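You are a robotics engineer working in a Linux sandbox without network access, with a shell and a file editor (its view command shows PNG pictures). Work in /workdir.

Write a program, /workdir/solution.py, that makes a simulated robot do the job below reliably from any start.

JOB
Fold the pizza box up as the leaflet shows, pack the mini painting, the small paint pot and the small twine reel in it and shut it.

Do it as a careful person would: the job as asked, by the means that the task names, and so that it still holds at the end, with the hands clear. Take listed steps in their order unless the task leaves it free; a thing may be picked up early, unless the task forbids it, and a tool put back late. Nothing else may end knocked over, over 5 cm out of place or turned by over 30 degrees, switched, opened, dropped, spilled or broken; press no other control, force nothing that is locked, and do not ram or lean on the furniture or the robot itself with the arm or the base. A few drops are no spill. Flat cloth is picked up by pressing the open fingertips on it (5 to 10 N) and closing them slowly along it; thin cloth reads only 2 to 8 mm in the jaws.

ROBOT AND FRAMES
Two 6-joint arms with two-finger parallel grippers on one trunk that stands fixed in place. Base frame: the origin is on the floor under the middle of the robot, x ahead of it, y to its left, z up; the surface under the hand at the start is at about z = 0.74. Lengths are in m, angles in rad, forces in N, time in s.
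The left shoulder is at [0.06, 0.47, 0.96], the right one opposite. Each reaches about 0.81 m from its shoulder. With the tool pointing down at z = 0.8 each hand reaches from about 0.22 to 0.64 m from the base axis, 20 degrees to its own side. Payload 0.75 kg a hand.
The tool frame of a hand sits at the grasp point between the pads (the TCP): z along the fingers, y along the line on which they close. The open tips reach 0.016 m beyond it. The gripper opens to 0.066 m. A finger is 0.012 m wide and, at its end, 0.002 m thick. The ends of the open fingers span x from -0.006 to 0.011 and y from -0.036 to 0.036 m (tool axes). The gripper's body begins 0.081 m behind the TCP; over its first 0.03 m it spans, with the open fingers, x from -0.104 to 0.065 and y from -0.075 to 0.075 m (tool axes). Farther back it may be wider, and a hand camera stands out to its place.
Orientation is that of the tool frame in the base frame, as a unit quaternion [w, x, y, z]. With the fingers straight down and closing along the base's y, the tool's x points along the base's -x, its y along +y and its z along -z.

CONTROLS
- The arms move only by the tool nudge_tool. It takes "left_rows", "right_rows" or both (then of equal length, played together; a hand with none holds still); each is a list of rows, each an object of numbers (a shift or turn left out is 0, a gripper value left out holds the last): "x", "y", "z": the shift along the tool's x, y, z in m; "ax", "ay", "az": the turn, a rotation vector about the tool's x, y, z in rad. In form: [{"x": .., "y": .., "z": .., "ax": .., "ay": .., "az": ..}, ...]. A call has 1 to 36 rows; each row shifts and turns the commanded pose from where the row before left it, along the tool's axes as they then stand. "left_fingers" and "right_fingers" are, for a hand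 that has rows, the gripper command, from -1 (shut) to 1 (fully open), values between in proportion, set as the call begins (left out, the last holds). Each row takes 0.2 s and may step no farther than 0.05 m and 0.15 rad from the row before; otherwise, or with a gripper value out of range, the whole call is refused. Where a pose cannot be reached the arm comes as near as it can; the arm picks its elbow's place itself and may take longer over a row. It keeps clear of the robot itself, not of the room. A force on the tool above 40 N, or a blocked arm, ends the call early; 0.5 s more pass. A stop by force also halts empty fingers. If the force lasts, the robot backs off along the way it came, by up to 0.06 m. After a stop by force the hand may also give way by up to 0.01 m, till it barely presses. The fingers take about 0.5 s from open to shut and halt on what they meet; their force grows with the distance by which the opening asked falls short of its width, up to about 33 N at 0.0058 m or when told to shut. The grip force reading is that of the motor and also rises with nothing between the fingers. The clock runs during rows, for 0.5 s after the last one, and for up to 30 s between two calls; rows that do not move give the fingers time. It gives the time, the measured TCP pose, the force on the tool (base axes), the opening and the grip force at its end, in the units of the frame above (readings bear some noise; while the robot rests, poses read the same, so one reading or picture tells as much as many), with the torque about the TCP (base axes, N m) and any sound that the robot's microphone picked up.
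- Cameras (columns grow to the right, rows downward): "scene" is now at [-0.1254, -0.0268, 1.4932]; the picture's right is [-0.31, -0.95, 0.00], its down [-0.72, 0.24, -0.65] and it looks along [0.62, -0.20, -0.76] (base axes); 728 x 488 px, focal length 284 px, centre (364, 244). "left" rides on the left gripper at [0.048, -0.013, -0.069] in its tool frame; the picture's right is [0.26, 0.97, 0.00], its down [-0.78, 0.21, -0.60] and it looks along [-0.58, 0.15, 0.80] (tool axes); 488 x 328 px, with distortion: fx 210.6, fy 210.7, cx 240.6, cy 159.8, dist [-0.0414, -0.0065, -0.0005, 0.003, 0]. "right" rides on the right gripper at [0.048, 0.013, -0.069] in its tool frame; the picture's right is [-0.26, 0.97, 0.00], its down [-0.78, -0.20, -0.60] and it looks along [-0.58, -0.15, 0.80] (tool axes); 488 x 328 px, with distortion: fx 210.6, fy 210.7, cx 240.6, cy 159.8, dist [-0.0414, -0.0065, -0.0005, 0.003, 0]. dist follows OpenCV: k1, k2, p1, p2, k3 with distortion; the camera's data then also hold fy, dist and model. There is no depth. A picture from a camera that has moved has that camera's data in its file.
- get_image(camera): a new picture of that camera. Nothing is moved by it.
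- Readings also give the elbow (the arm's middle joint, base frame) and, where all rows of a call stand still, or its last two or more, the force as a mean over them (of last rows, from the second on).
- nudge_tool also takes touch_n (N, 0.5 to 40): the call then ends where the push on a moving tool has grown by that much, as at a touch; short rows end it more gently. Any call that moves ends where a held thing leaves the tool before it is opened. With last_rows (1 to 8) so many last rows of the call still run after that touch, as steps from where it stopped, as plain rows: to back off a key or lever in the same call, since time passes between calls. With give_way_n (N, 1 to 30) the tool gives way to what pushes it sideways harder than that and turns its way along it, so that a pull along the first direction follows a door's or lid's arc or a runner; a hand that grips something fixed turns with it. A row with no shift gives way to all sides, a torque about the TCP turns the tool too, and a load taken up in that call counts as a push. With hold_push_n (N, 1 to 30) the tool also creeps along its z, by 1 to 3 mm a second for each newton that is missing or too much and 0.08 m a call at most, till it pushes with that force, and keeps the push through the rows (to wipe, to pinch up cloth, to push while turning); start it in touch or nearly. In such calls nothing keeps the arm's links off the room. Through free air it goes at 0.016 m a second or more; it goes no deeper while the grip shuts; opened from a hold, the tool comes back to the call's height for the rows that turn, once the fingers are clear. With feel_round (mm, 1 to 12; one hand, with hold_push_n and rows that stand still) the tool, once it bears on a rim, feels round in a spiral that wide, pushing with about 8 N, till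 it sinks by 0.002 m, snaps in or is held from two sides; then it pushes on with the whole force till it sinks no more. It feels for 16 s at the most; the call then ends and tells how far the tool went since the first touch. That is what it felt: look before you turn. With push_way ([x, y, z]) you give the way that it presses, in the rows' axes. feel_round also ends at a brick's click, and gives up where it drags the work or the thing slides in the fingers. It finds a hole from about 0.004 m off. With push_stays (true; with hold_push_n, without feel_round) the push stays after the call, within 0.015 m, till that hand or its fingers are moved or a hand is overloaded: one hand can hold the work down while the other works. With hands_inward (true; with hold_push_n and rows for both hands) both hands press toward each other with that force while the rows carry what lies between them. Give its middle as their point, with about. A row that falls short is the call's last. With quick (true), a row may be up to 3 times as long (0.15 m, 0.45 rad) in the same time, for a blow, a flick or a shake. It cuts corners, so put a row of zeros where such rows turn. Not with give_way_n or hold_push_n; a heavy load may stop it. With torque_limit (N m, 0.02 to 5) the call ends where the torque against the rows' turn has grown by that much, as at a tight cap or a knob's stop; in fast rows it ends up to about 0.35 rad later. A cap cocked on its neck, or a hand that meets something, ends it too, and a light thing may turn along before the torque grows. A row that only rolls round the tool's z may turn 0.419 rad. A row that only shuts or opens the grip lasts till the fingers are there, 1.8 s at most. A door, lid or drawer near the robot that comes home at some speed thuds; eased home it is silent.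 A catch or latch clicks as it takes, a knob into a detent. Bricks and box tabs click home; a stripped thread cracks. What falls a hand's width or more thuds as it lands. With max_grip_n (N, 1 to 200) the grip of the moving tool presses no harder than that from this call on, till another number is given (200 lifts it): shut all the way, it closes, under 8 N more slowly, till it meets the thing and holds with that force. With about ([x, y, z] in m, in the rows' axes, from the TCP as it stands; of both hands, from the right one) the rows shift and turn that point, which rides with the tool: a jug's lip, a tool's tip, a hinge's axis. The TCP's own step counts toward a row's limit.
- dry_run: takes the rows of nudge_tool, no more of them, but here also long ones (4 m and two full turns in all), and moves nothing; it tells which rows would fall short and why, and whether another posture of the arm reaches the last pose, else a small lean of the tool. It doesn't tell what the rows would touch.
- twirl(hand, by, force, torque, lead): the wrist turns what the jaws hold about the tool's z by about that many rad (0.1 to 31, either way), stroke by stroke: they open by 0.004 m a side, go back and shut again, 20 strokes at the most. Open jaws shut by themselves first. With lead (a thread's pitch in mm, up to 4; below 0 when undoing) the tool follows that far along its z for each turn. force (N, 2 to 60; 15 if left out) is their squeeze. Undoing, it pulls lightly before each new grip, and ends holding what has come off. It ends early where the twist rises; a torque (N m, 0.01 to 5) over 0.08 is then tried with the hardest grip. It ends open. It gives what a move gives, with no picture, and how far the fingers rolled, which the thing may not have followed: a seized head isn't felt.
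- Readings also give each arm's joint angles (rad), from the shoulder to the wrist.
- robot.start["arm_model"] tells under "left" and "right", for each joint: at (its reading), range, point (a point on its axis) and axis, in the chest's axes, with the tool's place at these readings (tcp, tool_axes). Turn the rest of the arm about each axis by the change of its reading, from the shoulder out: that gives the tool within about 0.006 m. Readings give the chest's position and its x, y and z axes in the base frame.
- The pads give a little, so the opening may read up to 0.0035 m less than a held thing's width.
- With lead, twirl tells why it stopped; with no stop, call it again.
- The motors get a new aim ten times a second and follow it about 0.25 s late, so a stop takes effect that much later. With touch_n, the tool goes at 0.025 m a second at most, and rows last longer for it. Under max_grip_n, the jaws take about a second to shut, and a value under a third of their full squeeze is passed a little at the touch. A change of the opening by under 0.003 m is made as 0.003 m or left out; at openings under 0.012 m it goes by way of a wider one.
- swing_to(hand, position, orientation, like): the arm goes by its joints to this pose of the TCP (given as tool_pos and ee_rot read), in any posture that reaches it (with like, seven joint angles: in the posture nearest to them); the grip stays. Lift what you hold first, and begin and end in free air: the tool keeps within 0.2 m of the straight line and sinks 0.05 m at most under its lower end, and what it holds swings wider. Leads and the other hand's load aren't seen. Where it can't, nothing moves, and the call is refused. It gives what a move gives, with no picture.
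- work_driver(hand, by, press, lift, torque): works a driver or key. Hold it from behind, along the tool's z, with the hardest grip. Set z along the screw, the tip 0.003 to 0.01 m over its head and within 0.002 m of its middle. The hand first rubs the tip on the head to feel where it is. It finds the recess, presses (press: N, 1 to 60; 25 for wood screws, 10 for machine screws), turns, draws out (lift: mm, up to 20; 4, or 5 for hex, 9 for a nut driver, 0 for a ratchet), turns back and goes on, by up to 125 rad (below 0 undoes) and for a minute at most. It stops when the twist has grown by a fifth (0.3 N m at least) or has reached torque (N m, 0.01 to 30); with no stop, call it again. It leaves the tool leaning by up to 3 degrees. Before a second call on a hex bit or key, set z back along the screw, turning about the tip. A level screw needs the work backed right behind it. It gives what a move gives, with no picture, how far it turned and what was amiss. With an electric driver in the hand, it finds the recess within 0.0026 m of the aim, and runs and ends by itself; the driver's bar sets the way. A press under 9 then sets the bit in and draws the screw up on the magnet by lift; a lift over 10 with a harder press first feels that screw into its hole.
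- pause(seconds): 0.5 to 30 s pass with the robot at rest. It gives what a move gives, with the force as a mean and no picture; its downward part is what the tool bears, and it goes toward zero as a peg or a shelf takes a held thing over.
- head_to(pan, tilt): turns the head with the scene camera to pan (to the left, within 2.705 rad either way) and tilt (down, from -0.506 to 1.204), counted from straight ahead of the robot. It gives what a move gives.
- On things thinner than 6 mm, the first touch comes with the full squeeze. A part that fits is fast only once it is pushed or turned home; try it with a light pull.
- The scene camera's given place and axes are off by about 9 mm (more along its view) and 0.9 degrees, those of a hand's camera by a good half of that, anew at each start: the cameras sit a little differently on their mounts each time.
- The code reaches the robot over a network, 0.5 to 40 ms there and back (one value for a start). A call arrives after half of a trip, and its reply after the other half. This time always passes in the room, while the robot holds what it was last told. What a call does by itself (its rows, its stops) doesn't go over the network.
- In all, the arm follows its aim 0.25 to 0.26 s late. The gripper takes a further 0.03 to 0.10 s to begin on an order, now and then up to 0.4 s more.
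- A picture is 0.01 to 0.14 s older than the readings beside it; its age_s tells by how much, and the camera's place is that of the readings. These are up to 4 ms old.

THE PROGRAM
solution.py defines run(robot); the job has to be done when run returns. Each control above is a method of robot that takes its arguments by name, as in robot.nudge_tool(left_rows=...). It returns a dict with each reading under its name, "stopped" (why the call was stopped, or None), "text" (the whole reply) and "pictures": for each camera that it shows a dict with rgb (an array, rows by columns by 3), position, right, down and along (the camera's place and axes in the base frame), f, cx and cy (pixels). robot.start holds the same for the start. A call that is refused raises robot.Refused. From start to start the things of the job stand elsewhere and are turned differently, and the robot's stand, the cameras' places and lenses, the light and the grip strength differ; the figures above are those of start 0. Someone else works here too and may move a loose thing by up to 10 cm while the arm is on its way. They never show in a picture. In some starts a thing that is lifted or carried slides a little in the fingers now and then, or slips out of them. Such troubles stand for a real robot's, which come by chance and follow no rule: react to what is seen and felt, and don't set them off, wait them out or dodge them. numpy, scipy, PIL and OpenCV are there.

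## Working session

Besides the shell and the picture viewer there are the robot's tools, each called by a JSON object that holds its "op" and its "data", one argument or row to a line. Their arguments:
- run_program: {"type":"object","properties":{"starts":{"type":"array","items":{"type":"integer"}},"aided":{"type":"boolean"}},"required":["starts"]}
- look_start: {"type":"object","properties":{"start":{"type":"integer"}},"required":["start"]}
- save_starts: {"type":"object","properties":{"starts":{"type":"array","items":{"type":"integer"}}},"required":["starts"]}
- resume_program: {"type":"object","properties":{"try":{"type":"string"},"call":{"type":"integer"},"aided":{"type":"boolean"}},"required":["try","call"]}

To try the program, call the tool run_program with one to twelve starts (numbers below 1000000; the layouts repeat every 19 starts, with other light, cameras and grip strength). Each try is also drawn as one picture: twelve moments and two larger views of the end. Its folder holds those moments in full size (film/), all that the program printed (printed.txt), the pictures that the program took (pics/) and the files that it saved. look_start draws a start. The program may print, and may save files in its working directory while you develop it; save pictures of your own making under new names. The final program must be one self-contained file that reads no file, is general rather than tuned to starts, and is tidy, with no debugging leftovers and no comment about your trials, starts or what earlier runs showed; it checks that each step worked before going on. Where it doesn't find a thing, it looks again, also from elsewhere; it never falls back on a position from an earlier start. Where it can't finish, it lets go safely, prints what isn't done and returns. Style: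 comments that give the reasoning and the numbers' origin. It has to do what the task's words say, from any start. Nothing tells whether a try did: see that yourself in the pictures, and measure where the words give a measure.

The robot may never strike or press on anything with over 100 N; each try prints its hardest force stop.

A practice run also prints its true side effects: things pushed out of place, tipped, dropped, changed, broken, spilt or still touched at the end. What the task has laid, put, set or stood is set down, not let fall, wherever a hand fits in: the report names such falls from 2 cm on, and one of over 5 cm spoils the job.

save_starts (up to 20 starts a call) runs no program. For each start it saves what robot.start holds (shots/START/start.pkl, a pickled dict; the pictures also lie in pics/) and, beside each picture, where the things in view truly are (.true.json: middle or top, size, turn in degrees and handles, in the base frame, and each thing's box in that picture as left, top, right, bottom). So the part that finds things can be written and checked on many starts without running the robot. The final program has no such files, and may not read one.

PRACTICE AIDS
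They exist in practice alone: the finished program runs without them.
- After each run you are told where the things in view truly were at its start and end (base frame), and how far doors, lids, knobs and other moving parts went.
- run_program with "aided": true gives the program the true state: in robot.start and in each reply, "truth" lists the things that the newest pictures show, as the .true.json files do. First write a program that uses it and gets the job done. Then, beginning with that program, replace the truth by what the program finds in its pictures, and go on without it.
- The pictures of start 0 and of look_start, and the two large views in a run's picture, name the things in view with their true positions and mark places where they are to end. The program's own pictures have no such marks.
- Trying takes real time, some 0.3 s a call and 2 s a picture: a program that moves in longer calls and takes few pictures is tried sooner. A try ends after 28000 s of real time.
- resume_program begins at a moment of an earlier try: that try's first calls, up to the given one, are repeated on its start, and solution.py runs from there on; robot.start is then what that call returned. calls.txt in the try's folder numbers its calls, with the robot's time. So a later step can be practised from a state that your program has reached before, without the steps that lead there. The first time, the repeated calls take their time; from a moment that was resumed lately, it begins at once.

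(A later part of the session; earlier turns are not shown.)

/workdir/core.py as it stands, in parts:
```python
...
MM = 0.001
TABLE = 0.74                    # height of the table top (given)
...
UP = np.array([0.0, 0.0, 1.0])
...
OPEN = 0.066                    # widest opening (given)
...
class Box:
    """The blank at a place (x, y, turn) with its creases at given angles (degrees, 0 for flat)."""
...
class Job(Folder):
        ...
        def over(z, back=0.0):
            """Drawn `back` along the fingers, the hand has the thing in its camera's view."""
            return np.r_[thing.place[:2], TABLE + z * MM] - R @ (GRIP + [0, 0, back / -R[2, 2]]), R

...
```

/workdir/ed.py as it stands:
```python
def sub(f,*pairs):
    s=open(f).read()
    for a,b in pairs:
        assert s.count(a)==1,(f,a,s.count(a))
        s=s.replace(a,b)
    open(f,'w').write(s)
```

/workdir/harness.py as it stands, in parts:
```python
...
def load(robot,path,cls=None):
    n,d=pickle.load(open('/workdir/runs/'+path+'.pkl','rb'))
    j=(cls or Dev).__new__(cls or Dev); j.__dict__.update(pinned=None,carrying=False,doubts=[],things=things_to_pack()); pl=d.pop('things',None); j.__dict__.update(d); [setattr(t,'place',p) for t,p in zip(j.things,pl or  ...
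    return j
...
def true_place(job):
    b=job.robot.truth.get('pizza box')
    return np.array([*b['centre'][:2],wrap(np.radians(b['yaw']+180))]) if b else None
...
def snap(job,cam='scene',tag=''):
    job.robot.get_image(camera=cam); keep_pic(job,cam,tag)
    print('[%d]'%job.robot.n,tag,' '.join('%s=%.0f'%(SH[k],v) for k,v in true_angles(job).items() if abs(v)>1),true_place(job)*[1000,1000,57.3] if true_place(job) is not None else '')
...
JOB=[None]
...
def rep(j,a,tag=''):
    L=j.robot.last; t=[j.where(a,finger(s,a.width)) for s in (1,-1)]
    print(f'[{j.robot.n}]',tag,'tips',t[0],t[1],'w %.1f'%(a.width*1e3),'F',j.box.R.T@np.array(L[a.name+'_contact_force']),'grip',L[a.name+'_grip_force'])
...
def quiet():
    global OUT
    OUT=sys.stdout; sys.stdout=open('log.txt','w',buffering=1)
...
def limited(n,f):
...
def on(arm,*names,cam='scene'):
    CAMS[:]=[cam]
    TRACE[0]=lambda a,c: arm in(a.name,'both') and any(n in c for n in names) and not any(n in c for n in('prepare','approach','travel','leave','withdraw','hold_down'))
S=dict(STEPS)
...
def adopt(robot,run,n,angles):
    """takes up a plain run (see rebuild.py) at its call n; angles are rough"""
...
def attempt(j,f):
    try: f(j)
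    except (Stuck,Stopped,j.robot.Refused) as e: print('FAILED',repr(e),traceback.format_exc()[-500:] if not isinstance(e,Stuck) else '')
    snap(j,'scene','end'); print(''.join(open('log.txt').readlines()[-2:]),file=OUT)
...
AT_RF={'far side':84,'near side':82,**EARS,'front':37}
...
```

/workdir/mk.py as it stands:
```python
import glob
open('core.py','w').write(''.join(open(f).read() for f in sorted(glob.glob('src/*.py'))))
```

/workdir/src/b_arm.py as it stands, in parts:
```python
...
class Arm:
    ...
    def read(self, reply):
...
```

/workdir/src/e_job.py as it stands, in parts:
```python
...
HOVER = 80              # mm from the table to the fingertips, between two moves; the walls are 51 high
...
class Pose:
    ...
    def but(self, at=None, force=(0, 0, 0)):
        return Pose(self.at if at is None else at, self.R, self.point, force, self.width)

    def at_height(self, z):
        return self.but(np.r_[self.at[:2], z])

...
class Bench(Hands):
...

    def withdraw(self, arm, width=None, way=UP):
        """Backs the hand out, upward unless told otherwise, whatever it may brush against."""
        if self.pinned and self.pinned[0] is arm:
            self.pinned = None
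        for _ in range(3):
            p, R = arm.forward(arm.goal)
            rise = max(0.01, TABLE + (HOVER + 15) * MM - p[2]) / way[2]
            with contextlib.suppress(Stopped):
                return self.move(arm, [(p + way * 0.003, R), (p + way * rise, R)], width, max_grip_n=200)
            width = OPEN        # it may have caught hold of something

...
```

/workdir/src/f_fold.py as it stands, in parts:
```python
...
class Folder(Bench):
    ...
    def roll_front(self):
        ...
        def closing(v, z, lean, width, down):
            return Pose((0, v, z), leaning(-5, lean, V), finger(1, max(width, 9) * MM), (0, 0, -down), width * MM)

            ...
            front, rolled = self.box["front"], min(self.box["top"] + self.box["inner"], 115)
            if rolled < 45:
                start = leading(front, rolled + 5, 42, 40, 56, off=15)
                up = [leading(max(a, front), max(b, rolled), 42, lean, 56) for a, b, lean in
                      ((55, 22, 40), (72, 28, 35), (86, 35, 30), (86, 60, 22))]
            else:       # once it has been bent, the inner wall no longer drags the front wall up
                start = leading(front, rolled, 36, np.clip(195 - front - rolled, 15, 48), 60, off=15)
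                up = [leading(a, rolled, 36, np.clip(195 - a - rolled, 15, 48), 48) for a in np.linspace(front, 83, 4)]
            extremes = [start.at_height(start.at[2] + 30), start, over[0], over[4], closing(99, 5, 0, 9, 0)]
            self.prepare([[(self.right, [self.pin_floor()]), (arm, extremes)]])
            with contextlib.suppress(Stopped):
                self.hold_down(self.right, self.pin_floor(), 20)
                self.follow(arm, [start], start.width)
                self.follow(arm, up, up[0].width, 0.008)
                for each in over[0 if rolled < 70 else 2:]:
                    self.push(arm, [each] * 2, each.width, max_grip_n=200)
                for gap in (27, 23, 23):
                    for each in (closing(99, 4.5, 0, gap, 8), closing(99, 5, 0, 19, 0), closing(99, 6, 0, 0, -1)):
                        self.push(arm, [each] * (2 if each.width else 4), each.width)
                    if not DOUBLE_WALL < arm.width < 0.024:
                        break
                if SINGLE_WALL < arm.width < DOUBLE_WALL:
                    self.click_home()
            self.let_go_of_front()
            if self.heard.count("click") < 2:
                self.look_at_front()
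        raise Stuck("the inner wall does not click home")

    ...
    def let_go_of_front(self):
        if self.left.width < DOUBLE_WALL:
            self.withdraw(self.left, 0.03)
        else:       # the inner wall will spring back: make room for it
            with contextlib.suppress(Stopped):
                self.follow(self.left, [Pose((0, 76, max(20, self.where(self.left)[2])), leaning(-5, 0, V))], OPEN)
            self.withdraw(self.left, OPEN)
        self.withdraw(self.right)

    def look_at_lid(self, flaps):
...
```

{"op": "resume_program", "data": {
  "try": "117_start206",
  "call": 784,
  "aided": true
}}

```text
start 206: the program ran to its end; ended at 1210 s after 60 calls; force stops 1, the hardest at 40 N; side effects: none; picture: runs/118_start206/film.png
truly, at the start (base frame, m): pizza box middle [0.347, -0.064, 0.741], turned -171.0 degrees; mini painting middle [0.573, 0.232, 0.752], turned -118.0 degrees; pizza box inside top [0.348, -0.066, 0.743], turned -171.0 degrees; small paint pot middle [0.494, 0.275, 0.754], turned -118.0 degrees; small twine reel middle [0.426, 0.312, 0.754], turned -118.0 degrees; pizza box front wall middle [0.329, 0.056, 0.741], turned to -0.0 degrees (shut 90.0, open 0.0); pizza box left side middle [0.462, -0.047, 0.741], turned to 0.0 degrees (shut 90.0, open 0.0); pizza box wall top middle [0.325, 0.083, 0.741], turned to -0.0 degrees (shut 90.0, open 0.0); pizza box right side middle [0.233, -0.081, 0.741], turned to 0.0 degrees (shut 90.0, open 0.0); pizza box left front ear middle [0.443, 0.074, 0.741], turned to -0.0 degrees (shut 90.0, open 0.0); pizza box back wall middle [0.365, -0.183, 0.741], turned to -0.0 degrees (shut 90.0, open 0.0); pizza box inner wall middle [0.321, 0.109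, 0.741], turned to 0.0 degrees (shut 90.0, open 0.0); pizza box right front ear middle [0.215, 0.04, 0.741], turned to -0.0 degrees (shut 90.0, open 0.0); pizza box left back ear middle [0.479, -0.166, 0.741], turned to 0.0 degrees (shut 90.0, open 0.0); pizza box right back ear middle [0.251, -0.2, 0.741], turned to 0.0 degrees (shut 90.0, open 0.0); kit tray middle [0.503, 0.27, 0.745], turned -118.0 degrees
truly, at the end (base frame, m): pizza box middle [0.338, -0.034, 0.741], turned 172.0 degrees; mini painting middle [0.3, -0.06, 0.751], turned 172.0 degrees; pizza box inside top [0.338, -0.035, 0.743], turned 172.0 degrees; small paint pot middle [0.367, -0.066, 0.753], turned 113.0 degrees; small twine reel middle [0.353, 0.012, 0.753], turned -6.0 degrees; yellow t-shirt middle [0.515, 0.505, 0.762], its own corners (two of the hem, then the upper outer ends) [[0.566, 0.528, 0.743], [0.511, 0.499, 0.742], [0.483, 0.567, 0.741], [0.559, 0.39, 0.741]], the middle of its top edge [0.47, 0.47, 0.742], 22% lying open; kit tray middle [0.503, 0.27, 0.745], turned -118.0 degrees
truly, parts that move: pizza box front wall turns from 90 (shut) to 0 (open) degrees: -0 at the start, -1.8 to 91.9 on the way, 89.4 at the end; pizza box left side turns from 90 (shut) to 0 (open) degrees: 0 at the start, 0 to 145.4 on the way, 89.6 at the end; pizza box wall top turns from 90 (shut) to 0 (open) degrees: -0 at the start, -0.2 to 97.1 on the way, 82.4 at the end; pizza box right side turns from 90 (shut) to 0 (open) degrees: 0 at the start, 0 to 153.3 on the way, 89.6 at the end; pizza box left front ear turns from 90 (shut) to 0 (open) degrees: -0 at the start, -20.2 to 166.5 on the way, 89.6 at the end; pizza box back wall turns from 90 (shut) to 0 (open) degrees: -0 at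 the start, -0.5 to 90.6 on the way, 88 at the end; pizza box inner wall turns from 90 (shut) to 0 (open) degrees: 0 at the start, 0 to 109.2 on the way, 96.7 at the end; pizza box right front ear turns from 90 (shut) to 0 (open) degrees: -0 at the start, -50.4 to 166.9 on the way, 89.6 at the end
FAILED Stuck('enough') 
[844] end fS=90 nS=90 fBE=90 nBE=90 F=89 T=82 I=97 B=88 L=94 fW=88 nW=88 P=86 [338. -34.  -8.]
```

{"op": "resume_program", "data": {
  "try": "117_start193",
  "call": 827,
  "aided": true
}}

```text
start 193: the program ran to its end; ended at 1276 s after 51 calls; force stops 3, the hardest at 52 N; side effects: none; picture: runs/119_start193/film.png
truly, at the start (base frame, m): pizza box middle [0.418, -0.153, 0.741], turned -171.0 degrees; mini painting middle [0.332, 0.159, 0.752], turned 97.0 degrees; pizza box inside top [0.418, -0.154, 0.743], turned -171.0 degrees; small paint pot middle [0.421, 0.169, 0.754], turned 97.0 degrees; small twine reel middle [0.499, 0.178, 0.754], turned 97.0 degrees; kit tray middle [0.411, 0.168, 0.745], turned 97.0 degrees; pizza box inner wall middle [0.391, 0.02, 0.741], turned to 0.0 degrees (shut 90.0, open 0.0); pizza box right side middle [0.304, -0.171, 0.741], turned to 0.0 degrees (shut 90.0, open 0.0); yellow t-shirt middle [0.565, 0.405, 0.762], its own corners (two of the hem, then the upper outer ends) [[0.616, 0.428, 0.743], [0.561, 0.399, 0.742], [0.533, 0.467, 0.741], [0.609, 0.29, 0.741]], the middle of its top edge [0.52, 0.37, 0.742], 22% lying open; pizza box right front ear middle [0.285, -0.05, 0.741], turned to -0.0 degrees (shut 90.0, open 0.0); pizza box wall top middle [0.395, -0.006, 0.741], turned to -0.0 degrees (shut 90.0, open 0.0); pizza box front wall middle [0.399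, -0.033, 0.741], turned to -0.0 degrees (shut 90.0, open 0.0); pizza box left front ear middle [0.513, -0.014, 0.741], turned to -0.0 degrees (shut 90.0, open 0.0); pizza box right back ear middle [0.322, -0.289, 0.741], turned to 0.0 degrees (shut 90.0, open 0.0); pizza box back wall middle [0.437, -0.272, 0.741], turned to -0.0 degrees (shut 90.0, open 0.0); pizza box left side middle [0.532, -0.135, 0.741], turned to 0.0 degrees (shut 90.0, open 0.0)
truly, at the end (base frame, m): pizza box middle [0.373, -0.121, 0.741], turned -179.0 degrees; mini painting middle [0.343, -0.157, 0.751], turned 179.0 degrees; pizza box inside top [0.373, -0.123, 0.743], turned -179.0 degrees; small paint pot middle [0.411, -0.146, 0.753], turned 37.0 degrees; small twine reel middle [0.379, -0.078, 0.753], turned 67.0 degrees; pizza box lid flap middle [0.375, -0.319, 0.955], turned to 65.4 degrees (shut 90.0, open 0.0); pizza box right lid wing middle [0.283, -0.278, 0.868], turned to 75.7 degrees (shut 90.0, open 0.0); pizza box lid middle [0.375, -0.292, 0.858], turned to 20.2 degrees (shut 90.0, open 0.0); pizza box left lid wing middle [0.463, -0.275, 0.869], turned to 87.9 degrees (shut 90.0, open 0.0); yellow t-shirt middle [0.565, 0.405, 0.762], its own corners (two of the hem, then the upper outer ends) [[0.616, 0.428, 0.743], [0.561, 0.399, 0.742], [0.533, 0.467, 0.741], [0.609, 0.29, 0.741]], the middle of its top edge [0.52, 0.37, 0.742], 22% lying open; pizza box back wall middle [0.374, -0.235, 0.758], turned to 44.1 degrees (shut 90.0, open 0.0); pizza box right back ear middle [0.309, -0.214, 0.766], turned to 92.8 degrees (shut 90.0, open 0.0)
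truly, parts that move: pizza box inner wall turns from 90 (shut) to 0 (open) degrees: 0 at the start, -0.1 to 108.9 on the way, 98.8 at the end; pizza box right side turns from 90 (shut) to 0 (open) degrees: 0 at the start, 0 to 143.2 on the way, 88.6 at the end; pizza box right front ear turns from 90 (shut) to 0 (open) degrees: -0 at the start, -17.3 to 168.6 on the way, 89.6 at the end; pizza box wall top turns from 90 (shut) to 0 (open) degrees: -0 at the start, -0.2 to 97.1 on the way, 80.2 at the end; pizza box front wall turns from 90 (shut) to 0 (open) degrees: -0 at the start, -0.2 to 96.4 on the way, 89.5 at the end; pizza box left front ear turns from 90 (shut) to 0 (open) degrees: -0 at the start, -21.1 to 167.1 on the way, 89.6 at the end; pizza box right back ear turns from 90 (shut) to 0 (open) degrees: 0 at the start, -17.2 to 172 on the way, 92.8 at the end; pizza box back wall turns from 90 (shut) to 0 (open) degrees: -0 at the start, -0.4 to 91.2 on the way, 44.1 at the end
FAILED Stuck('enough') 
[878] end fS=89 nS=88 fBE=107 nBE=93 F=90 T=80 I=99 B=44 L=20 fW=88 nW=76 P=65 [ 373. -121.    1.]
```

{"op": "resume_program", "data": {
  "try": "117_start192",
  "call": 379,
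  "aided": true
}}

```text
start 192: the program ran to its end; ended at 693 s after 108 calls; force stops 1, the hardest at 40 N; side effects: kit box inner is still touched; picture: runs/120_start192/film.png
truly, at the start (base frame, m): pizza box middle [0.33, -0.053, 0.741], turned 157.0 degrees; mini painting middle [0.394, 0.238, 0.752], turned 107.0 degrees; pizza box inside top [0.33, -0.054, 0.743], turned 157.0 degrees; small paint pot middle [0.48, 0.264, 0.754], turned 107.0 degrees; small twine reel middle [0.555, 0.286, 0.754], turned 107.0 degrees; pizza box right side middle [0.223, -0.008, 0.741], turned to 0.0 degrees (shut 90.0, open 0.0); pizza box front wall middle [0.376, 0.059, 0.741], turned to -0.0 degrees (shut 90.0, open 0.0); pizza box right front ear middle [0.27, 0.105, 0.741], turned to -0.0 degrees (shut 90.0, open 0.0); pizza box wall top middle [0.387, 0.084, 0.741], turned to -0.0 degrees (shut 90.0, open 0.0); pizza box back wall middle [0.284, -0.164, 0.741], turned to -0.0 degrees (shut 90.0, open 0.0); pizza box right back ear middle [0.178, -0.12, 0.741], turned to 0.0 degrees (shut 90.0, open 0.0); pizza box left side middle [0.437, -0.097, 0.741], turned to 0.0 degrees (shut 90.0, open 0.0); pizza box inner wall middle [0.397, 0.109, 0.741], turned to 0.0 degrees (shut 90.0, open 0.0); pizza box left front ear middle [0.484, 0.016, 0.741], turned to -0.0 degrees (shut 90.0, open 0.0); kit tray middle [0.471, 0.261, 0.745], turned 107.0 degrees; pizza box left back ear middle [0.391, -0.208, 0.741], turned to 0.0 degrees (shut 90.0, open 0.0)
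truly, at the end (base frame, m): pizza box middle [0.404, -0.092, 0.742], turned -176.0 degrees; mini painting middle [0.394, 0.238, 0.752], turned 107.0 degrees; pizza box inside top [0.404, -0.094, 0.743], turned -176.0 degrees; small paint pot middle [0.48, 0.264, 0.754], turned 107.0 degrees; small twine reel middle [0.555, 0.286, 0.754], turned 107.0 degrees; pizza box inner wall middle [0.395, 0.041, 0.812], turned to 1.9 degrees (shut 90.0, open 0.0); pizza box wall top middle [0.395, 0.03, 0.787], turned to 2.1 degrees (shut 90.0, open 0.0); pizza box front wall middle [0.396, 0.016, 0.764], turned to 60.3 degrees (shut 90.0, open 0.0); pizza box left front ear middle [0.462, 0.005, 0.769], turned to 90.7 degrees (shut 90.0, open 0.0); pizza box right front ear middle [0.328, -0.004, 0.773], turned to 90.7 degrees (shut 90.0, open 0.0); pizza box left back ear middle [0.476, -0.179, 0.768], turned to 92.9 degrees (shut 90.0, open 0.0); pizza box right back ear middle [0.339, -0.189, 0.771], turned to 91.9 degrees (shut 90.0, open 0.0); pizza box back wall middle [0.412, -0.212, 0.741], turned to 0.3 degrees (shut 90.0, open 0.0); pizza box left side middle [0.497, -0.086, 0.766], turned to 85.2 degrees (shut 90.0, open 0.0); pizza box right side middle [0.306, -0.099, 0.765], turned to 75.8 degrees (shut 90.0, open 0.0); pizza box lid middle [0.42, -0.328, 0.741], turned to -0.0 degrees (shut 90.0, open 0.0)
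truly, parts that move: pizza box right side turns from 90 (shut) to 0 (open) degrees: 0 at the start, 0 to 143.4 on the way, 75.8 at the end; pizza box front wall turns from 90 (shut) to 0 (open) degrees: -0 at the start, -0 to 90.3 on the way, 60.3 at the end; pizza box right front ear turns from 90 (shut) to 0 (open) degrees: -0 at the start, -18.7 to 166.9 on the way, 90.7 at the end; pizza box wall top turns from 90 (shut) to 0 (open) degrees: -0 at the start, -4.1 to 7.6 on the way, 2.1 at the end; pizza box back wall turns from 90 (shut) to 0 (open) degrees: -0 at the start, -0.3 to 0.9 on the way, 0.3 at the end; pizza box right back ear turns from 90 (shut) to 0 (open) degrees: 0 at the start, -18.7 to 172 on the way, 91.9 at the end; pizza box left side turns from 90 (shut) to 0 (open) degrees: 0 at the start, 0 to 147.8 on the way, 85.2 at the end; pizza box inner wall turns from 90 (shut) to 0 (open) degrees: 0 at the start, -3.9 to 6.6 on the way, 1.9 at the end
FAILED Stuck('enough') 
[487] end fS=85 nS=76 fFE=91 nFE=91 fBE=93 nBE=92 F=60 T=2 I=2 [404. -92.   4.]
```

```bash
cd /workdir; cut -c1-190 runs/118_start206/log.txt; echo; cut -c1-190 runs/119_start193/log.txt
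```

```text
adopted {'lid': 8.7, 'far wing': 87.0, 'near wing': 88.5, 'flap': 59.8}
[788] look - fBE=92 nBE=96 | at [343. -40.  -8.] err [0. 0. 0.] play 0 share 0.90 0.2s
[789] adopted L=9 fW=87 nW=88 P=60 [341. -37.  -7.]
   resync l [0. 0. 0.]
[793] look l  | at [343. -40.  -8.] err [ 0.3 -0.   0.2] play 1 share 0.92 0.3s
   resync r [0. 0. 0.]
[798] look r  | at [342. -40.  -8.] err [-0.4 -0.1 -0.1] play 3 share 0.88 0.2s
[799] prepared shut_lid: 0 rooms [18.8] box 41.5 0.7s
  [800] shut_lid:1847 l [  1. 101.  32.] [  1. 101.  32.] miss [ 1.  1. -0.] w0 F [-4.  2.  4.] g21 |  box [-2.  3.  1.] z0
  [802] shut_lid:1848 r [   1. -225.   89.] [   1. -246.   32.] miss [ 1. -2. -0.] w60 F [-3. -1.  3.] g0 |  box [-2.  3.  1.] z0
  [804] shut_lid:1849 r [  4. -58.  89.] [  4. -99.  45.] miss [4. 2. 3.] w60 F [-0. -1. -2.] g0 | B=90.6 L=43.1 box [-1.  5.  1.] z0
  [806] insist:1238 r [ -1. -50.  66.] [  -1. -101.   34.] miss [-1. -1. -5.] w60 F [-2. -4.  4.] g1 | L=70.3 box [-2.  5.  1.] z0
  [808] shut_lid:1851 l [ -2. 170.  89.] [ -2. 170.  89.] miss [-2.  0. -1.] w0 F [ 6. -3. -5.] g21 |  box [-2.  5.  1.] z0
  [811] shut_lid:1854 l [-21. 141.  70.] [ 19. 141.  72.] miss [-1.  1. -0.] w40 F [-6.  6.  1.] g0 |  box [-2.  5.  1.] z0
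  [813] insist:1238 l [-21.  85.  70.] [19. 86. 72.] miss [-1. -1. -0.] w40 F [ 8. -6. -6.] g0 | fBE=91.9 L=68.0 P=108.8 box [-1.  6. -0.] z0
  [815] shut_lid:1856 r [ -1. -51.  62.] [  -1. -104.   34.] miss [-1. -4. -3.] w60 F [-2. -7.  5.] g1 | fBE=89.3 nBE=89.6 B=86.1 L=79.9 P=110.3 box [-1.  6.  1.] z0
  [817] insist:1238 l [-25.  83.  52.] [15. 83. 53.] miss [-5. -4. -5.] w40 F [-2.  3.  2.] g0 | L=82.5 P=112.4 box [-2.  5. -0.] z0
  [819] shut_lid:1861 r [ -1. -50.  58.] [  -2. -105.   35.] miss [-2. -4. -1.] w60 F [-4. -9. 15.] g0 | B=87.3 L=83.4 P=113.6 box [-2.  5. -0.] z0
  [821] shut_lid:1863 l [-34.  85.  49.] [29. 86. 52.] miss [-3. -1. -7.] w63 F [-1.  4.  3.] g0 | B=86.6 L=84.9 box [-4.  5.  1.] z0
  [823] shut_lid:1863 l [-21.  83.  49.] [-0. 83. 50.] miss [-10.  -4.  -8.] w21 F [-6.  9.  8.] g3 |  box [ 4.  3. -2.] z0
  [825] shut_lid:1863 l [-33.  85.  50.] [30. 87. 52.] miss [-2. -1. -7.] w63 F [2. 2. 3.] g0 |  box [-2.  6.  1.] z0
  [827] shut_lid:1863 l [-28.  84.  50.] [14. 84. 51.] miss [-7. -3. -7.] w41 F [-2.  6.  6.] g4 |  box [ 1.  4. -0.] z0
  [829] insist:1238 r [  2. -51.  57.] [   1. -106.   34.] miss [ 1. -5. -2.] w60 F [-1. -8. 16.] g0 |  box [ 1.  4. -0.] z0
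  [831] shut_lid:1865 l [-22. 126.  98.] [ 18. 126.  99.] miss [-2.  1. -0.] w40 F [ 1. -0. -4.] g0 | L=90.1 P=88.8 box [-4.  6. -0.] z0
  [833] insist:1238 r [ -5. -48.  49.] [  -5. -106.   31.] miss [-5. -3. -3.] w60 F [-3. -5.  7.] g1 | fBE=90.4 nBE=90.4 B=88.1 L=94.0 P=85.9 box [-5.  5. -0.] z0
  [835] shut_lid:1867 l [-22.  73.  57.] [18. 74. 58.] miss [-2.  0. -0.] w40 F [ 1. -1.  3.] g0 |  box [-5.  5. -0.] z0
  [837] shut_lid:1868 l [-23.  74.  47.] [17. 75. 48.] miss [-3.  1.  0.] w40 F [-2.  2. 10.] g0 |  box [-5.  5. -0.] z0
[843] look - nBE=97(+6) B=85(-3) L=93 P=88 | at [340. -36.  -9.] err [ 0.5  0.4 -0.3] play 0 share 0.89 1.8s
FAILED Stuck('enough') 
[844] end fS=90 nS=90 fBE=90 nBE=90 F=89 T=82 I=97 B=88 L=94 fW=88 nW=88 P=86 [338. -34.  -8.]

adopted {'lid': 8.3, 'far wing': 87.9, 'near wing': 81.5, 'flap': 57.9}
[831] look - fBE=93 | at [336. -50.  -8.] err [0. 0. 0.] play 0 share 0.94 0.3s
[832] adopted L=8 fW=88 nW=82 P=58 [342. -50.  -7.]
[832] shift r clamp [91.6  0.  28. ] from [336. -50.  -8.] to [ 352. -160.    0.]
   resync r [0. 0. 0.]
[836] look r  | at [337. -51.  -8.] err [ 0.6 -0.2 -0.4] play 2 share 0.91 0.3s
[843] look -  | at [ 352. -152.   -1.] err [-0.7 -1.3  0.5] play 0 share 0.87 0.2s
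   resync l [-2. -0. -1.]
[847] look l  | at [ 352. -152.   -1.] err [-0.5 -1.6  0.6] play 3 share 0.90 0.3s
[852] look r  | at [ 351. -152.   -1.] err [-1.3 -1.3  0.4] play 2 share 0.86 0.3s
[853] prepared shut_lid: 0 rooms [15.5] box 66.2 3.0s
  [854] shut_lid:1847 l [ -0. 101.  32.] [ -0. 101.  32.] miss [-0.  1. -0.] w0 F [-5.  5.  4.] g24 |  box [7. 2. 0.] z0
  [856] shut_lid:1848 r [  -0. -225.   88.] [   0. -246.   32.] miss [-0. -2. -1.] w60 F [ 1. -0.  2.] g0 |  box [7. 2. 0.] z0
  [858] shut_lid:1849 r [  3. -59.  89.] [   4. -101.   46.] miss [ 3. -0.  3.] w60 F [-0. -2. -0.] g1 | B=90.6 L=41.2 box [7. 4. 0.] z0
  [860] insist:1238 r [ 10. -51.  88.] [  10. -102.   53.] miss [ 9. -3. 16.] w61 F [ -9. -17.  30.] g3 | nS=88.6 fBE=102.4 nBE=102.4 F=90.5 nW=78.6 box [14. 11.  0.] z0
  [862] shut_lid:1851 l [  1. 171.  88.] [  1. 171.  88.] miss [ 1.  1. -2.] w0 F [ 5. -5. -5.] g24 | fBE=106.0 nBE=106.2 F=89.5 nW=77.8 box [15. 13.  0.] z0
  [865] shut_lid:1854 l [-23. 140.  70.] [ 17. 140.  72.] miss [-3. -0. -0.] w40 F [-6.  9.  1.] g0 | nW=76.3 box [15. 15.  0.] z0
  [867] insist:1238 l [-24.  81.  74.] [16. 82. 76.] miss [-4. -5.  4.] w40 F [  8. -10.  -4.] g0 | P=79.1 box [15. 15.  0.] z0
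   [869] STOPPED stopped in row 2 (right hand): the force on the tool passed its limit at 52 N (the readings are from after the stop); the commanded pose is now the me @ shut_lid:1856
  [869] shut_lid:1856 r [ 14. -46.  89.] [ 14. -97.  58.] miss [0. 0. 0.] w60 F [-1. -0.  2.] g0 | fBE=107.1 P=81.9 box [16. 17.  0.] z0
   resync l [-0. -0. -3.]
   resync r [-1. -1. -3.]
[877] look - fBE=94(-13)!! B=43 L=21 P=65 | at [ 366. -123.    0.] err [-1.1 -1.6  0.1] play 0 share 0.82 2.1s
FAILED Stuck('enough') 
[878] end fS=89 nS=88 fBE=107 nBE=93 F=90 T=80 I=99 B=44 L=20 fW=88 nW=76 P=65 [ 373. -121.    1.]
```

```bash
cd /workdir; cut -c1-200 runs/120_start192/log.txt
```

```text
adopted {'far side': 85.5, 'near side': 75.8, 'far front ear': 90.8, 'near front ear': 90.8, 'far back ear': 93.2, 'near back ear': 92.2, 'front': 36.0, 'top': 1.3, 'inner': 1.4, 'back': 0.0, 'far win
[383] look -  | at [ 397. -115.   -4.] err [0. 0. 0.] play 0 share 0.92 0.3s
[384] adopted fS=86 nS=76 fFE=91 nFE=91 fBE=93 nBE=92 F=36 T=1 I=1 [ 395. -108.   -3.]
[384] shift r clamp [91.6  0.  28. ] from [ 397. -115.   -4.] to [ 352. -112.    0.]
   resync l [0. 0. 0.]
   resync r [1. 1. 3.]
[390] look r  | at [ 396. -115.   -4.] err [-0.3 -0.   0.1] play 3 share 0.95 0.3s
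[397] look -  | at [ 354. -112.   -1.] err [0.4 0.3 0.4] play 0 share 0.95 0.2s
[400] look r  | at [ 354. -111.   -1.] err [0.4 0.4 0.4] play 1 share 0.94 0.3s
[404] look l  | at [ 354. -112.   -1.] err [0.5 0.3 0.4] play 1 share 0.93 0.3s
[405] prepared roll_front: 0 rooms [14.2] box 60.2 2.1s
  [409] roll_front:1718 l [  9. 229.  16.] [  5. 186.  51.] miss [5. 4. 1.] w55 F [-5.  9.  9.] g0 | F=28.0 box [-0.  6.  1.] z0
  [411] roll_front:1719 l [  5. 120.  58.] [ 3. 68. 78.] miss [ 3.  5. -1.] w56 F [-5. 10.  1.] g1 | F=70.0 box [-0.  7.  1.] z0
  [413] roll_front:1721 l [  4. 113.  40.] [ 3. 65. 55.] miss [ 4.  9. -4.] w51 F [-6. 12.  2.] g2 | F=71.6 box [-0.  7.  1.] z0
  [415] roll_front:1721 l [  3. 113.  33.] [ 2. 70. 44.] miss [ 3.  9. -6.] w45 F [-6. 11.  2.] g0 | F=69.2 box [-0.  7.  1.] z0
  [417] roll_front:1721 l [  0. 112.  29.] [ 0. 72. 35.] miss [ 1.  8. -8.] w41 F [-5. 11.  1.] g1 | F=70.5 T=2.9 I=2.1 box [-0.  7.  1.] z0
  [419] roll_front:1721 l [  0. 112.  25.] [ 0. 76. 27.] miss [ 1.  9. -9.] w36 F [-6. 13.  1.] g0 | F=72.3 T=4.3 I=3.6 box [-0.  7.  1.] z0
  [421] roll_front:1721 l [  1. 108.  24.] [ 1. 76. 23.] miss [ 1.  7. -4.] w33 F [-8. 14.  7.] g1 | F=78.5 I=2.7 box [-0.  7.  1.] z0
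  [423] roll_front:1721 l [  1. 106.  13.] [ 1. 78. 12.] miss [ 1.  6. -7.] w28 F [ 5. -8. 10.] g1 | F=80.0 box [-0.  7.  1.] z0
  [425] roll_front:1721 l [  1. 103.  13.] [ 1. 75. 13.] miss [1. 3. 1.] w28 F [-7. 13.  9.] g2 | F=83.4 T=1.6 I=1.3 box [-0.  7.  1.] z0
  [427] roll_front:1724 l [  1. 102.  13.] [ 2. 73. 13.] miss [2. 2. 9.] w29 F [-9. 17. 19.] g4 | F=85.0 T=0.0 box [-0.  7.  1.] z0
  [429] roll_front:1724 l [  2. 101.  14.] [ 2. 80. 14.] miss [2. 1. 9.] w21 F [ 6. -9.  3.] g8 | F=88.3 T=-3.0 I=-2.7 box [-0.  7.  1.] z0
  [431] roll_front:1724 l [ 6. 98. 14.] [ 6. 97. 14.] miss [6. 3. 8.] w2 F [ 4. -4.  6.] g33 | F=90.2 T=-4.1 I=-3.7 box [ 2.  6. -0.] z0
[436] look l F=59 T=2 I=2 | at [ 358. -147.   -1.] err [0.5 1.2 0.5] play 4 share 0.93 1.0s
[436] shift r clamp [91.6  0.  28. ] from [ 358. -147.   -1.] to [400. -64.   4.]
[440] look r F=48 | at [ 357. -147.   -1.] err [-0.3  0.6  0.7] play 1 share 0.80 0.7s
[447] look -  | at [402. -65.   3.] err [1.  0.6 0.5] play 0 share 0.93 0.2s
[450] look r  | at [402. -65.   4.] err [0.9 0.6 0.5] play 2 share 0.91 0.3s
[454] look l  | at [402. -65.   3.] err [1.1 0.5 0.4] play 2 share 0.87 0.3s
[455] prepared roll_front: 0 rooms [17.9] box 11.4 2.5s
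  [459] roll_front:1718 l [  2. 197.  45.] [ -1. 154.  81.] miss [-1. -1.  0.] w56 F [ 2. -0.  2.] g0 |  box [-1.  7.  1.] z0
  [461] roll_front:1719 l [  3. 119.  58.] [ 2. 67. 79.] miss [ 2.  4. -1.] w56 F [-6.  9.  1.] g0 | F=70.9 box [-1.  7.  1.] z0
  [463] roll_front:1721 l [  1. 111.  41.] [ 0. 63. 56.] miss [ 1.  6. -3.] w50 F [-6.  9.  1.] g0 | F=73.7 box [-1.  7.  1.] z0
  [465] roll_front:1721 l [  0. 112.  33.] [-1. 68. 45.] miss [ 0.  7. -5.] w45 F [-6. 11.  2.] g0 | F=70.4 box [-1.  7.  1.] z0
  [467] roll_front:1721 l [ -1. 111.  29.] [-1. 70. 36.] miss [-1.  7. -7.] w42 F [-6. 10.  1.] g1 | F=71.5 T=2.0 box [-1.  7.  1.] z0
  [469] roll_front:1721 l [ -2. 110.  25.] [-2. 74. 28.] miss [-2.  7. -8.] w36 F [-6. 11.  1.] g0 | F=74.8 box [-1.  7.  1.] z0
  [471] roll_front:1721 l [ -1. 107.  24.] [-1. 75. 23.] miss [-0.  5. -3.] w32 F [-8. 12.  6.] g1 | F=79.6 box [-1.  7.  1.] z0
  [473] roll_front:1721 l [ -1. 106.  13.] [-1. 77. 12.] miss [-1.  5. -6.] w28 F [1. 0. 5.] g0 | F=80.3 box [-1.  7.  1.] z0
  [475] roll_front:1721 l [ -0. 102.  13.] [-0. 73. 13.] miss [-0.  2.  1.] w29 F [-6.  8.  9.] g3 | F=83.5 T=1.5 I=1.4 box [-1.  7.  1.] z0
  [477] roll_front:1724 l [  0. 100.  13.] [ 0. 72. 13.] miss [0. 0. 9.] w28 F [-5.  7. 19.] g8 | F=88.7 T=-3.4 I=-2.8 box [-1.  7.  1.] z0
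  [479] roll_front:1724 l [  1. 100.  14.] [ 1. 79. 14.] miss [ 1. -0.  9.] w21 F [ 4. -8.  2.] g7 | F=87.1 T=-2.3 box [-1.  7.  1.] z0
  [481] roll_front:1724 l [ 4. 97. 14.] [ 4. 95. 14.] miss [4. 2. 8.] w2 F [ 3. -3.  7.] g33 | F=90.3 T=-4.1 I=-3.9 box [1. 5. 1.] z0
[486] look l fS=79(-6) F=61 T=2 I=2 | at [406. -97.   3.] err [0.5 0.7 0. ] play 4 share 0.90 1.0s
FAILED Stuck('enough') 
[487] end fS=85 nS=76 fFE=91 nFE=91 fBE=93 nBE=92 F=60 T=2 I=2 [404. -92.   4.]
```

```bash
cd /workdir; python3 strip.py 120_start192 0 9999 left 0.38,-0.1; python3 - <<'E'
import cv2
im=cv2.imread('/workdir/tmp/s.png'); cv2.imwrite('/workdir/tmp/s.png',cv2.resize(im,None,fx=0.75,fy=0.75,interpolation=cv2.INTER_AREA))
E
```

```text
132 49
```

View /workdir/tmp/s.png

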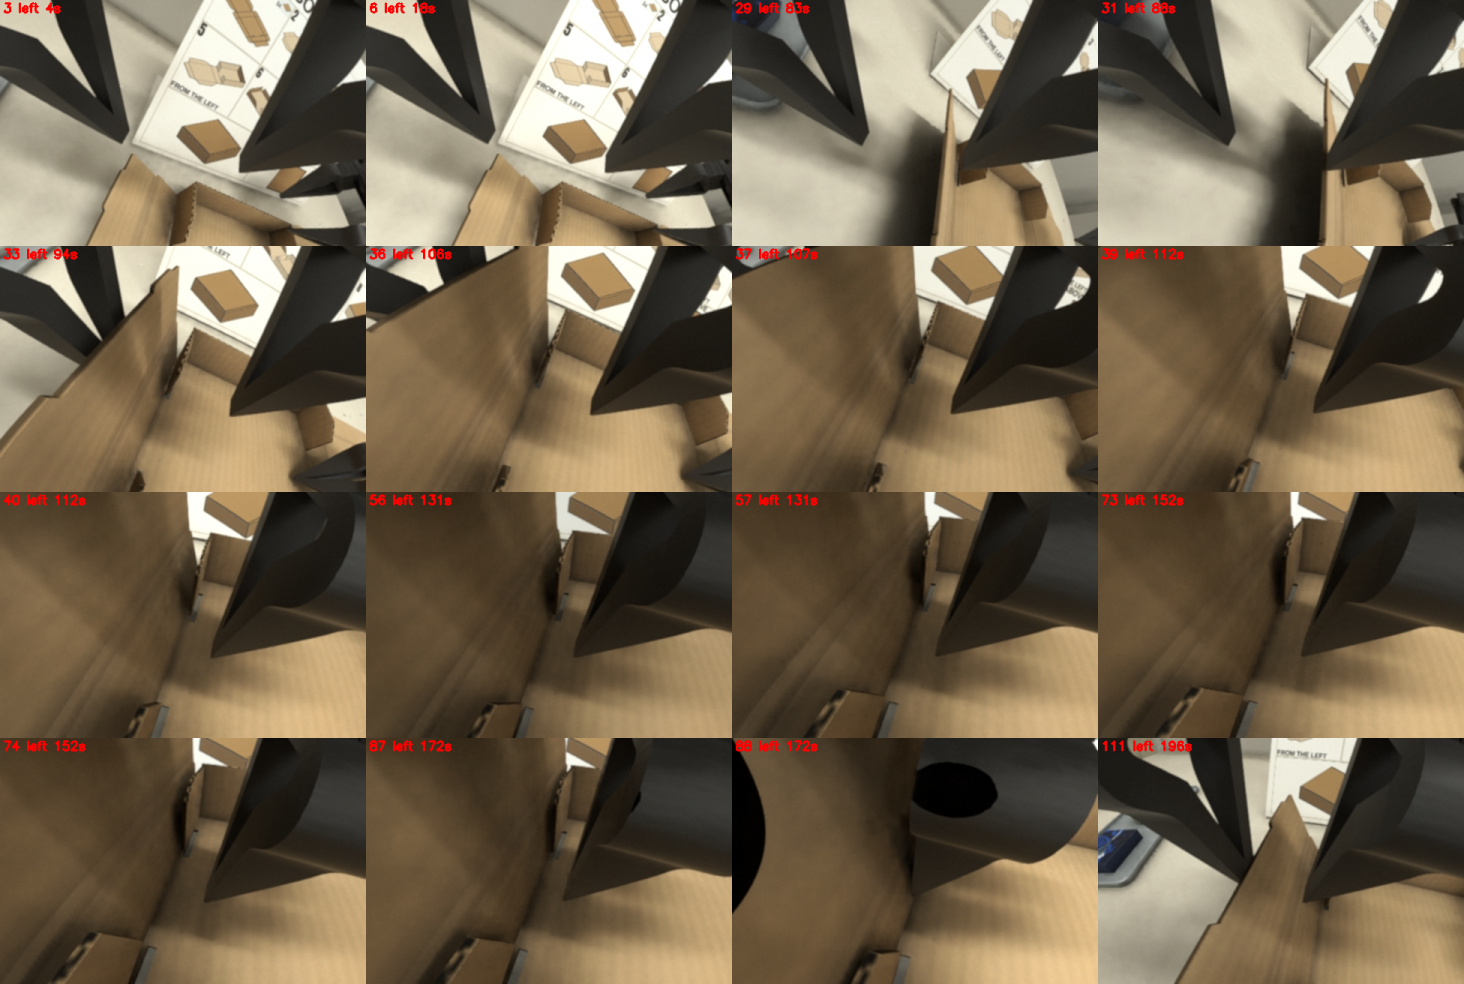

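```bash
cd /workdir; python3 - <<'E'
from ed import sub
sub('src/f_fold.py',
("""            extremes = [start.at_height(start.at[2] + 30), start, over[0], over[4], closing(99, 5, 0, 9, 0)]
""","""            # The finger comes in aslant, to get past the panel's edge to its underside.
            extremes = [start.but(start.at + (0, 22, 30)), start, over[0], over[4], closing(99, 5, 0, 9, 0)]
"""),
("""            self.withdraw(self.left, OPEN)
        self.withdraw(self.right)
""","""            self.withdraw(self.left, OPEN, 125)     # unrolled, the wall stands 105 mm high
        self.withdraw(self.right)
"""))
sub('src/e_job.py',
('''    def withdraw(self, arm, width=None, way=UP):
        """Backs the hand out, upward unless told otherwise, whatever it may brush against."""''',
'''    def withdraw(self, arm, width=None, height=HOVER + 15):
        """Lifts the hand out, whatever it may brush against."""'''),
("""            rise = max(0.01, TABLE + (HOVER + 15) * MM - p[2]) / way[2]
""","""            rise = max(0.01, TABLE + height * MM - p[2])
"""),
("[(p + way * 0.003, R), (p + way * rise, R)]","[(p + UP * 0.003, R), (p + UP * rise, R)]"))
E
grep -n "withdraw(" src/*.py | grep -v "def " | awk -F'withdraw' '{print $2}' | sort | uniq -c; python3 mk.py
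cat > solution.py <<'E'
import sys; sys.path.insert(0,'/workdir')
from harness import *
def run(robot):
    t=robot.start['time']
    if t<700:
        j=adopt(robot,'117_start192',379,AT_RF); on('left','roll_front','click_home',cam='hand'); attempt(j,limited(2,S['roll']))
    else:
        quiet(); j=load(robot,'117_start206/survey'); JOB[0]=j
        for a in j.arms.values(): a.read(robot.start)
        for c in('left','right','scene'): snap(j,c,c)
        j.box=Box(true_place(j)+[0.002,-0.003,0])
        for a in j.arms.values(): rep(j,a)
E
for r in runs/111_start*/log.txt; do echo $r $(grep -o "[fn]W=[0-9]*\(([-+0-9]*)\)\?" $r | tr '\n' ' '); done
```

```text
      1 (arm, 0.056)
      1 (arm, None if pressing else 0.04)
      1 (arm, max(0.04, arm.width))
      1 (arm, max(arm.width, 0.04))
      1 (arm, width)
      2 (left)
      1 (right)
      1 (right, 0.04)
      1 (self.arm, OPEN)
      2 (self.left)
      1 (self.left, 0.03)
      1 (self.left, OPEN, 125)     # unrolled, the wall stands 105 mm high
      1 (self.right)
runs/111_start10/log.txt fW=12 fW=42 fW=78 fW=90 nW=7(-4) nW=39 nW=79 nW=90 nW=87(-3) fW=90 nW=90
runs/111_start12/log.txt fW=6 fW=36 fW=79 fW=88 nW=7 nW=21(-4) nW=55 nW=77 nW=84 nW=89 fW=88 nW=90
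runs/111_start13/log.txt fW=12 fW=40 fW=79 fW=91 nW=6(-4) nW=37 nW=78 nW=106(+18) nW=107(+19) nW=107(+19) nW=107(+19) nW=107(+19) nW=108(+20) nW=108(+20) nW=109(+21) nW=110(+22) nW=110(+22) nW=110(+22) nW=109(+21) nW=109(+21) nW=109(+21) nW=109(+21) nW=109(+21) nW=109(+21) nW=104(+16) nW=104(+16) nW=103(+16) nW=104(+16) nW=104(+16) nW=104(+16) nW=104(+16) nW=104(+16) nW=104(+16) nW=104(+16) nW=104(+16) fW=90 nW=88
runs/111_start14/log.txt fW=11 fW=36 fW=75 fW=91 fW=87(-4) fW=87(-4) fW=85(-5) nW=4 fW=90 nW=33 nW=73 nW=69(-4) nW=84 nW=91 fW=91 nW=94
runs/111_start15/log.txt fW=8 fW=34(-3) fW=77 fW=87 nW=2 nW=0 nW=2 nW=1 nW= nW=2 nW=2 nW=1 nW=0 fW=83(-4) nW=2 nW=1 nW=3 nW=5 nW=2(-4) fW=83(-5) nW=22(-4) fW=87 nW=39 nW=69 nW=75 nW=85 fW=87 nW=86
runs/111_start17/log.txt
runs/111_start18/log.txt fW=5 fW=33 fW=64 fW=84 fW=92 nW=9 nW=35 nW=80 nW=88 fW=92 nW=88
runs/111_start2/log.txt fW=13 fW=43 fW=79 fW=92 nW=7(-3) nW=35 nW=79 nW=83 nW=88 fW=92 nW=88
runs/111_start3/log.txt fW=13 fW=40 fW=78 fW=91 fW=87(-3) nW=7(-6) nW=39 nW=80 nW=88 fW=90 nW=89
runs/111_start4/log.txt fW=11 fW=38 fW=78 fW=89 nW=7(-4) nW=19(-4) nW=19(-4) nW=33 nW=76 nW=90 fW=89 nW=89
runs/111_start7/log.txt fW=11 fW=42 fW=79 fW=91 nW=7(-4) nW=6(-5) nW=39 nW=79 nW=89 fW=91 nW=88
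runs/111_start8/log.txt fW=13 fW=41 fW=77 fW=89 nW=8(-4) nW=24(-3) nW=78 nW=87 fW=89 nW=87
```

{"op": "resume_program", "data": {
  "try": "117_start192",
  "call": 379,
  "aided": true
}}

```text
start 192: the program ran to its end; ended at 683 s after 105 calls; force stops 1, the hardest at 42 N; side effects: none; picture: runs/121_start192/film.png
truly, at the start (base frame, m): pizza box middle [0.33, -0.053, 0.741], turned 157.0 degrees; mini painting middle [0.394, 0.238, 0.752], turned 107.0 degrees; pizza box inside top [0.33, -0.054, 0.743], turned 157.0 degrees; small paint pot middle [0.48, 0.264, 0.754], turned 107.0 degrees; small twine reel middle [0.555, 0.286, 0.754], turned 107.0 degrees; pizza box right side middle [0.223, -0.008, 0.741], turned to 0.0 degrees (shut 90.0, open 0.0); pizza box front wall middle [0.376, 0.059, 0.741], turned to -0.0 degrees (shut 90.0, open 0.0); pizza box right front ear middle [0.27, 0.105, 0.741], turned to -0.0 degrees (shut 90.0, open 0.0); pizza box wall top middle [0.387, 0.084, 0.741], turned to -0.0 degrees (shut 90.0, open 0.0); pizza box back wall middle [0.284, -0.164, 0.741], turned to -0.0 degrees (shut 90.0, open 0.0); pizza box right back ear middle [0.178, -0.12, 0.741], turned to 0.0 degrees (shut 90.0, open 0.0); pizza box left side middle [0.437, -0.097, 0.741], turned to 0.0 degrees (shut 90.0, open 0.0); pizza box inner wall middle [0.397, 0.109, 0.741], turned to 0.0 degrees (shut 90.0, open 0.0); pizza box left front ear middle [0.484, 0.016, 0.741], turned to -0.0 degrees (shut 90.0, open 0.0); kit tray middle [0.471, 0.261, 0.745], turned 107.0 degrees; pizza box left back ear middle [0.391, -0.208, 0.741], turned to 0.0 degrees (shut 90.0, open 0.0)
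truly, at the end (base frame, m): pizza box middle [0.335, -0.016, 0.741], turned -171.0 degrees; mini painting middle [0.394, 0.238, 0.752], turned 107.0 degrees; pizza box inside top [0.335, -0.018, 0.743], turned -171.0 degrees; small paint pot middle [0.48, 0.264, 0.754], turned 107.0 degrees; pizza box wall top middle [0.32, 0.077, 0.79], turned to 81.5 degrees (shut 90.0, open 0.0); pizza box inner wall middle [0.321, 0.073, 0.767], turned to 97.6 degrees (shut 90.0, open 0.0); pizza box front wall middle [0.32, 0.08, 0.766], turned to 89.5 degrees (shut 90.0, open 0.0); pizza box left back ear middle [0.413, -0.097, 0.766], turned to 93.0 degrees (shut 90.0, open 0.0); pizza box right back ear middle [0.285, -0.117, 0.766], turned to 92.0 degrees (shut 90.0, open 0.0); pizza box back wall middle [0.353, -0.135, 0.742], turned to 0.1 degrees (shut 90.0, open 0.0); pizza box left side middle [0.426, -0.002, 0.766], turned to 88.9 degrees (shut 90.0, open 0.0); pizza box right side middle [0.244, -0.03, 0.766], turned to 88.9 degrees (shut 90.0, open 0.0); pizza box lid middle [0.371, -0.249, 0.742], turned to -0.1 degrees (shut 90.0, open 0.0); pizza box left lid wing middle [0.476, -0.236, 0.742], turned to 0.1 degrees (shut 90.0, open 0.0); pizza box right lid wing middle [0.267, -0.269, 0.742], turned to 0.1 degrees (shut 90.0, open 0.0); kit tray middle [0.471, 0.261, 0.745], turned 107.0 degrees
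truly, parts that move: pizza box right side turns from 90 (shut) to 0 (open) degrees: 0 at the start, 0 to 91.9 on the way, 88.9 at the end; pizza box front wall turns from 90 (shut) to 0 (open) degrees: -0 at the start, -0 to 94.1 on the way, 89.5 at the end; pizza box right front ear turns from 90 (shut) to 0 (open) degrees: -0 at the start, -0 to 114.8 on the way, 89.6 at the end; pizza box wall top turns from 90 (shut) to 0 (open) degrees: -0 at the start, -0 to 97.3 on the way, 81.5 at the end; pizza box back wall turns from 90 (shut) to 0 (open) degrees: -0 at the start, -0 to 0.3 on the way, 0.1 at the end; pizza box right back ear turns from 90 (shut) to 0 (open) degrees: 0 at the start, 0 to 92.2 on the way, 92 at the end; pizza box left side turns from 90 (shut) to 0 (open) degrees: 0 at the start, 0 to 91.6 on the way, 88.9 at the end; pizza box inner wall turns from 90 (shut) to 0 (open) degrees: 0 at the start, 0 to 108.7 on the way, 97.6 at the end
  [480] click_home:1744 l [-1. 99.  6.] [-1. 91.  6.] miss [-1.  1. -6.] w9 F [-0.  0.  1.] g18 |  box [-1.  7.  1.] z0
[484] end fS=89 nS=89 fFE=90 nFE=90 fBE=93 nBE=92 F=90 T=82 I=98 [335. -16.   9.]
```

{"op": "resume_program", "data": {
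  "try": "117_start206",
  "call": 803,
  "aided": true
}}

```text
start 206: the program ran to its end; ended at 1182 s after 3 calls; force stops 0; side effects: kit box back is still touched; kit box flap is still touched; picture: runs/122_start206/film.png
truly, at the start (base frame, m): pizza box middle [0.347, -0.064, 0.741], turned -171.0 degrees; mini painting middle [0.573, 0.232, 0.752], turned -118.0 degrees; pizza box inside top [0.348, -0.066, 0.743], turned -171.0 degrees; small paint pot middle [0.494, 0.275, 0.754], turned -118.0 degrees; small twine reel middle [0.426, 0.312, 0.754], turned -118.0 degrees; pizza box front wall middle [0.329, 0.056, 0.741], turned to -0.0 degrees (shut 90.0, open 0.0); pizza box left side middle [0.462, -0.047, 0.741], turned to 0.0 degrees (shut 90.0, open 0.0); pizza box wall top middle [0.325, 0.083, 0.741], turned to -0.0 degrees (shut 90.0, open 0.0); pizza box right side middle [0.233, -0.081, 0.741], turned to 0.0 degrees (shut 90.0, open 0.0); pizza box left front ear middle [0.443, 0.074, 0.741], turned to -0.0 degrees (shut 90.0, open 0.0); pizza box back wall middle [0.365, -0.183, 0.741], turned to -0.0 degrees (shut 90.0, open 0.0); pizza box inner wall middle [0.321, 0.109, 0.741], turned to 0.0 degrees (shut 90.0, open 0.0); pizza box right front ear middle [0.215, 0.04, 0.741], turned to -0.0 degrees (shut 90.0, open 0.0); pizza box left back ear middle [0.479, -0.166, 0.741], turned to 0.0 degrees (shut 90.0, open 0.0); pizza box right back ear middle [0.251, -0.2, 0.741], turned to 0.0 degrees (shut 90.0, open 0.0); kit tray middle [0.503, 0.27, 0.745], turned -118.0 degrees
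truly, at the end (base frame, m): pizza box lid flap middle [0.355, 0.051, 0.803], turned to 66.5 degrees (shut 90.0, open 0.0); pizza box wall top middle [0.355, 0.053, 0.79], turned to 81.6 degrees (shut 90.0, open 0.0); pizza box back wall middle [0.331, -0.137, 0.766], turned to 86.5 degrees (shut 90.0, open 0.0); pizza box front wall middle [0.356, 0.056, 0.766], turned to 89.5 degrees (shut 90.0, open 0.0); pizza box lid middle [0.342, -0.049, 0.804], turned to 84.1 degrees (shut 90.0, open 0.0); pizza box right lid wing middle [0.256, -0.032, 0.786], turned to 88.5 degrees (shut 90.0, open 0.0); pizza box right side middle [0.252, -0.028, 0.766], turned to 89.0 degrees (shut 90.0, open 0.0); pizza box left side middle [0.435, -0.052, 0.766], turned to 88.8 degrees (shut 90.0, open 0.0); kit tray middle [0.503, 0.27, 0.745], turned -118.0 degrees; box leaflet middle [0.668, -0.119, 0.873], turned -91.0 degrees
truly, parts that move: pizza box front wall turns from 90 (shut) to 0 (open) degrees: -0 at the start, -0 to 89.5 on the way, 89.5 at the end; pizza box left side turns from 90 (shut) to 0 (open) degrees: 0 at the start, 0 to 88.8 on the way, 88.8 at the end; pizza box wall top turns from 90 (shut) to 0 (open) degrees: -0 at the start, -0 to 81.7 on the way, 81.6 at the end; pizza box right side turns from 90 (shut) to 0 (open) degrees: 0 at the start, 0 to 89 on the way, 89 at the end; pizza box left front ear turns from 90 (shut) to 0 (open) degrees: -0 at the start, -0 to -0 on the way, -0 at the end; pizza box back wall turns from 90 (shut) to 0 (open) degrees: -0 at the start, -0 to 90.6 on the way, 86.5 at the end; pizza box inner wall turns from 90 (shut) to 0 (open) degrees: 0 at the start, 0 to 97.4 on the way, 97.4 at the end; pizza box right front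 ear turns from 90 (shut) to 0 (open) degrees: -0 at the start, -0 to -0 on the way, -0 at the end
```

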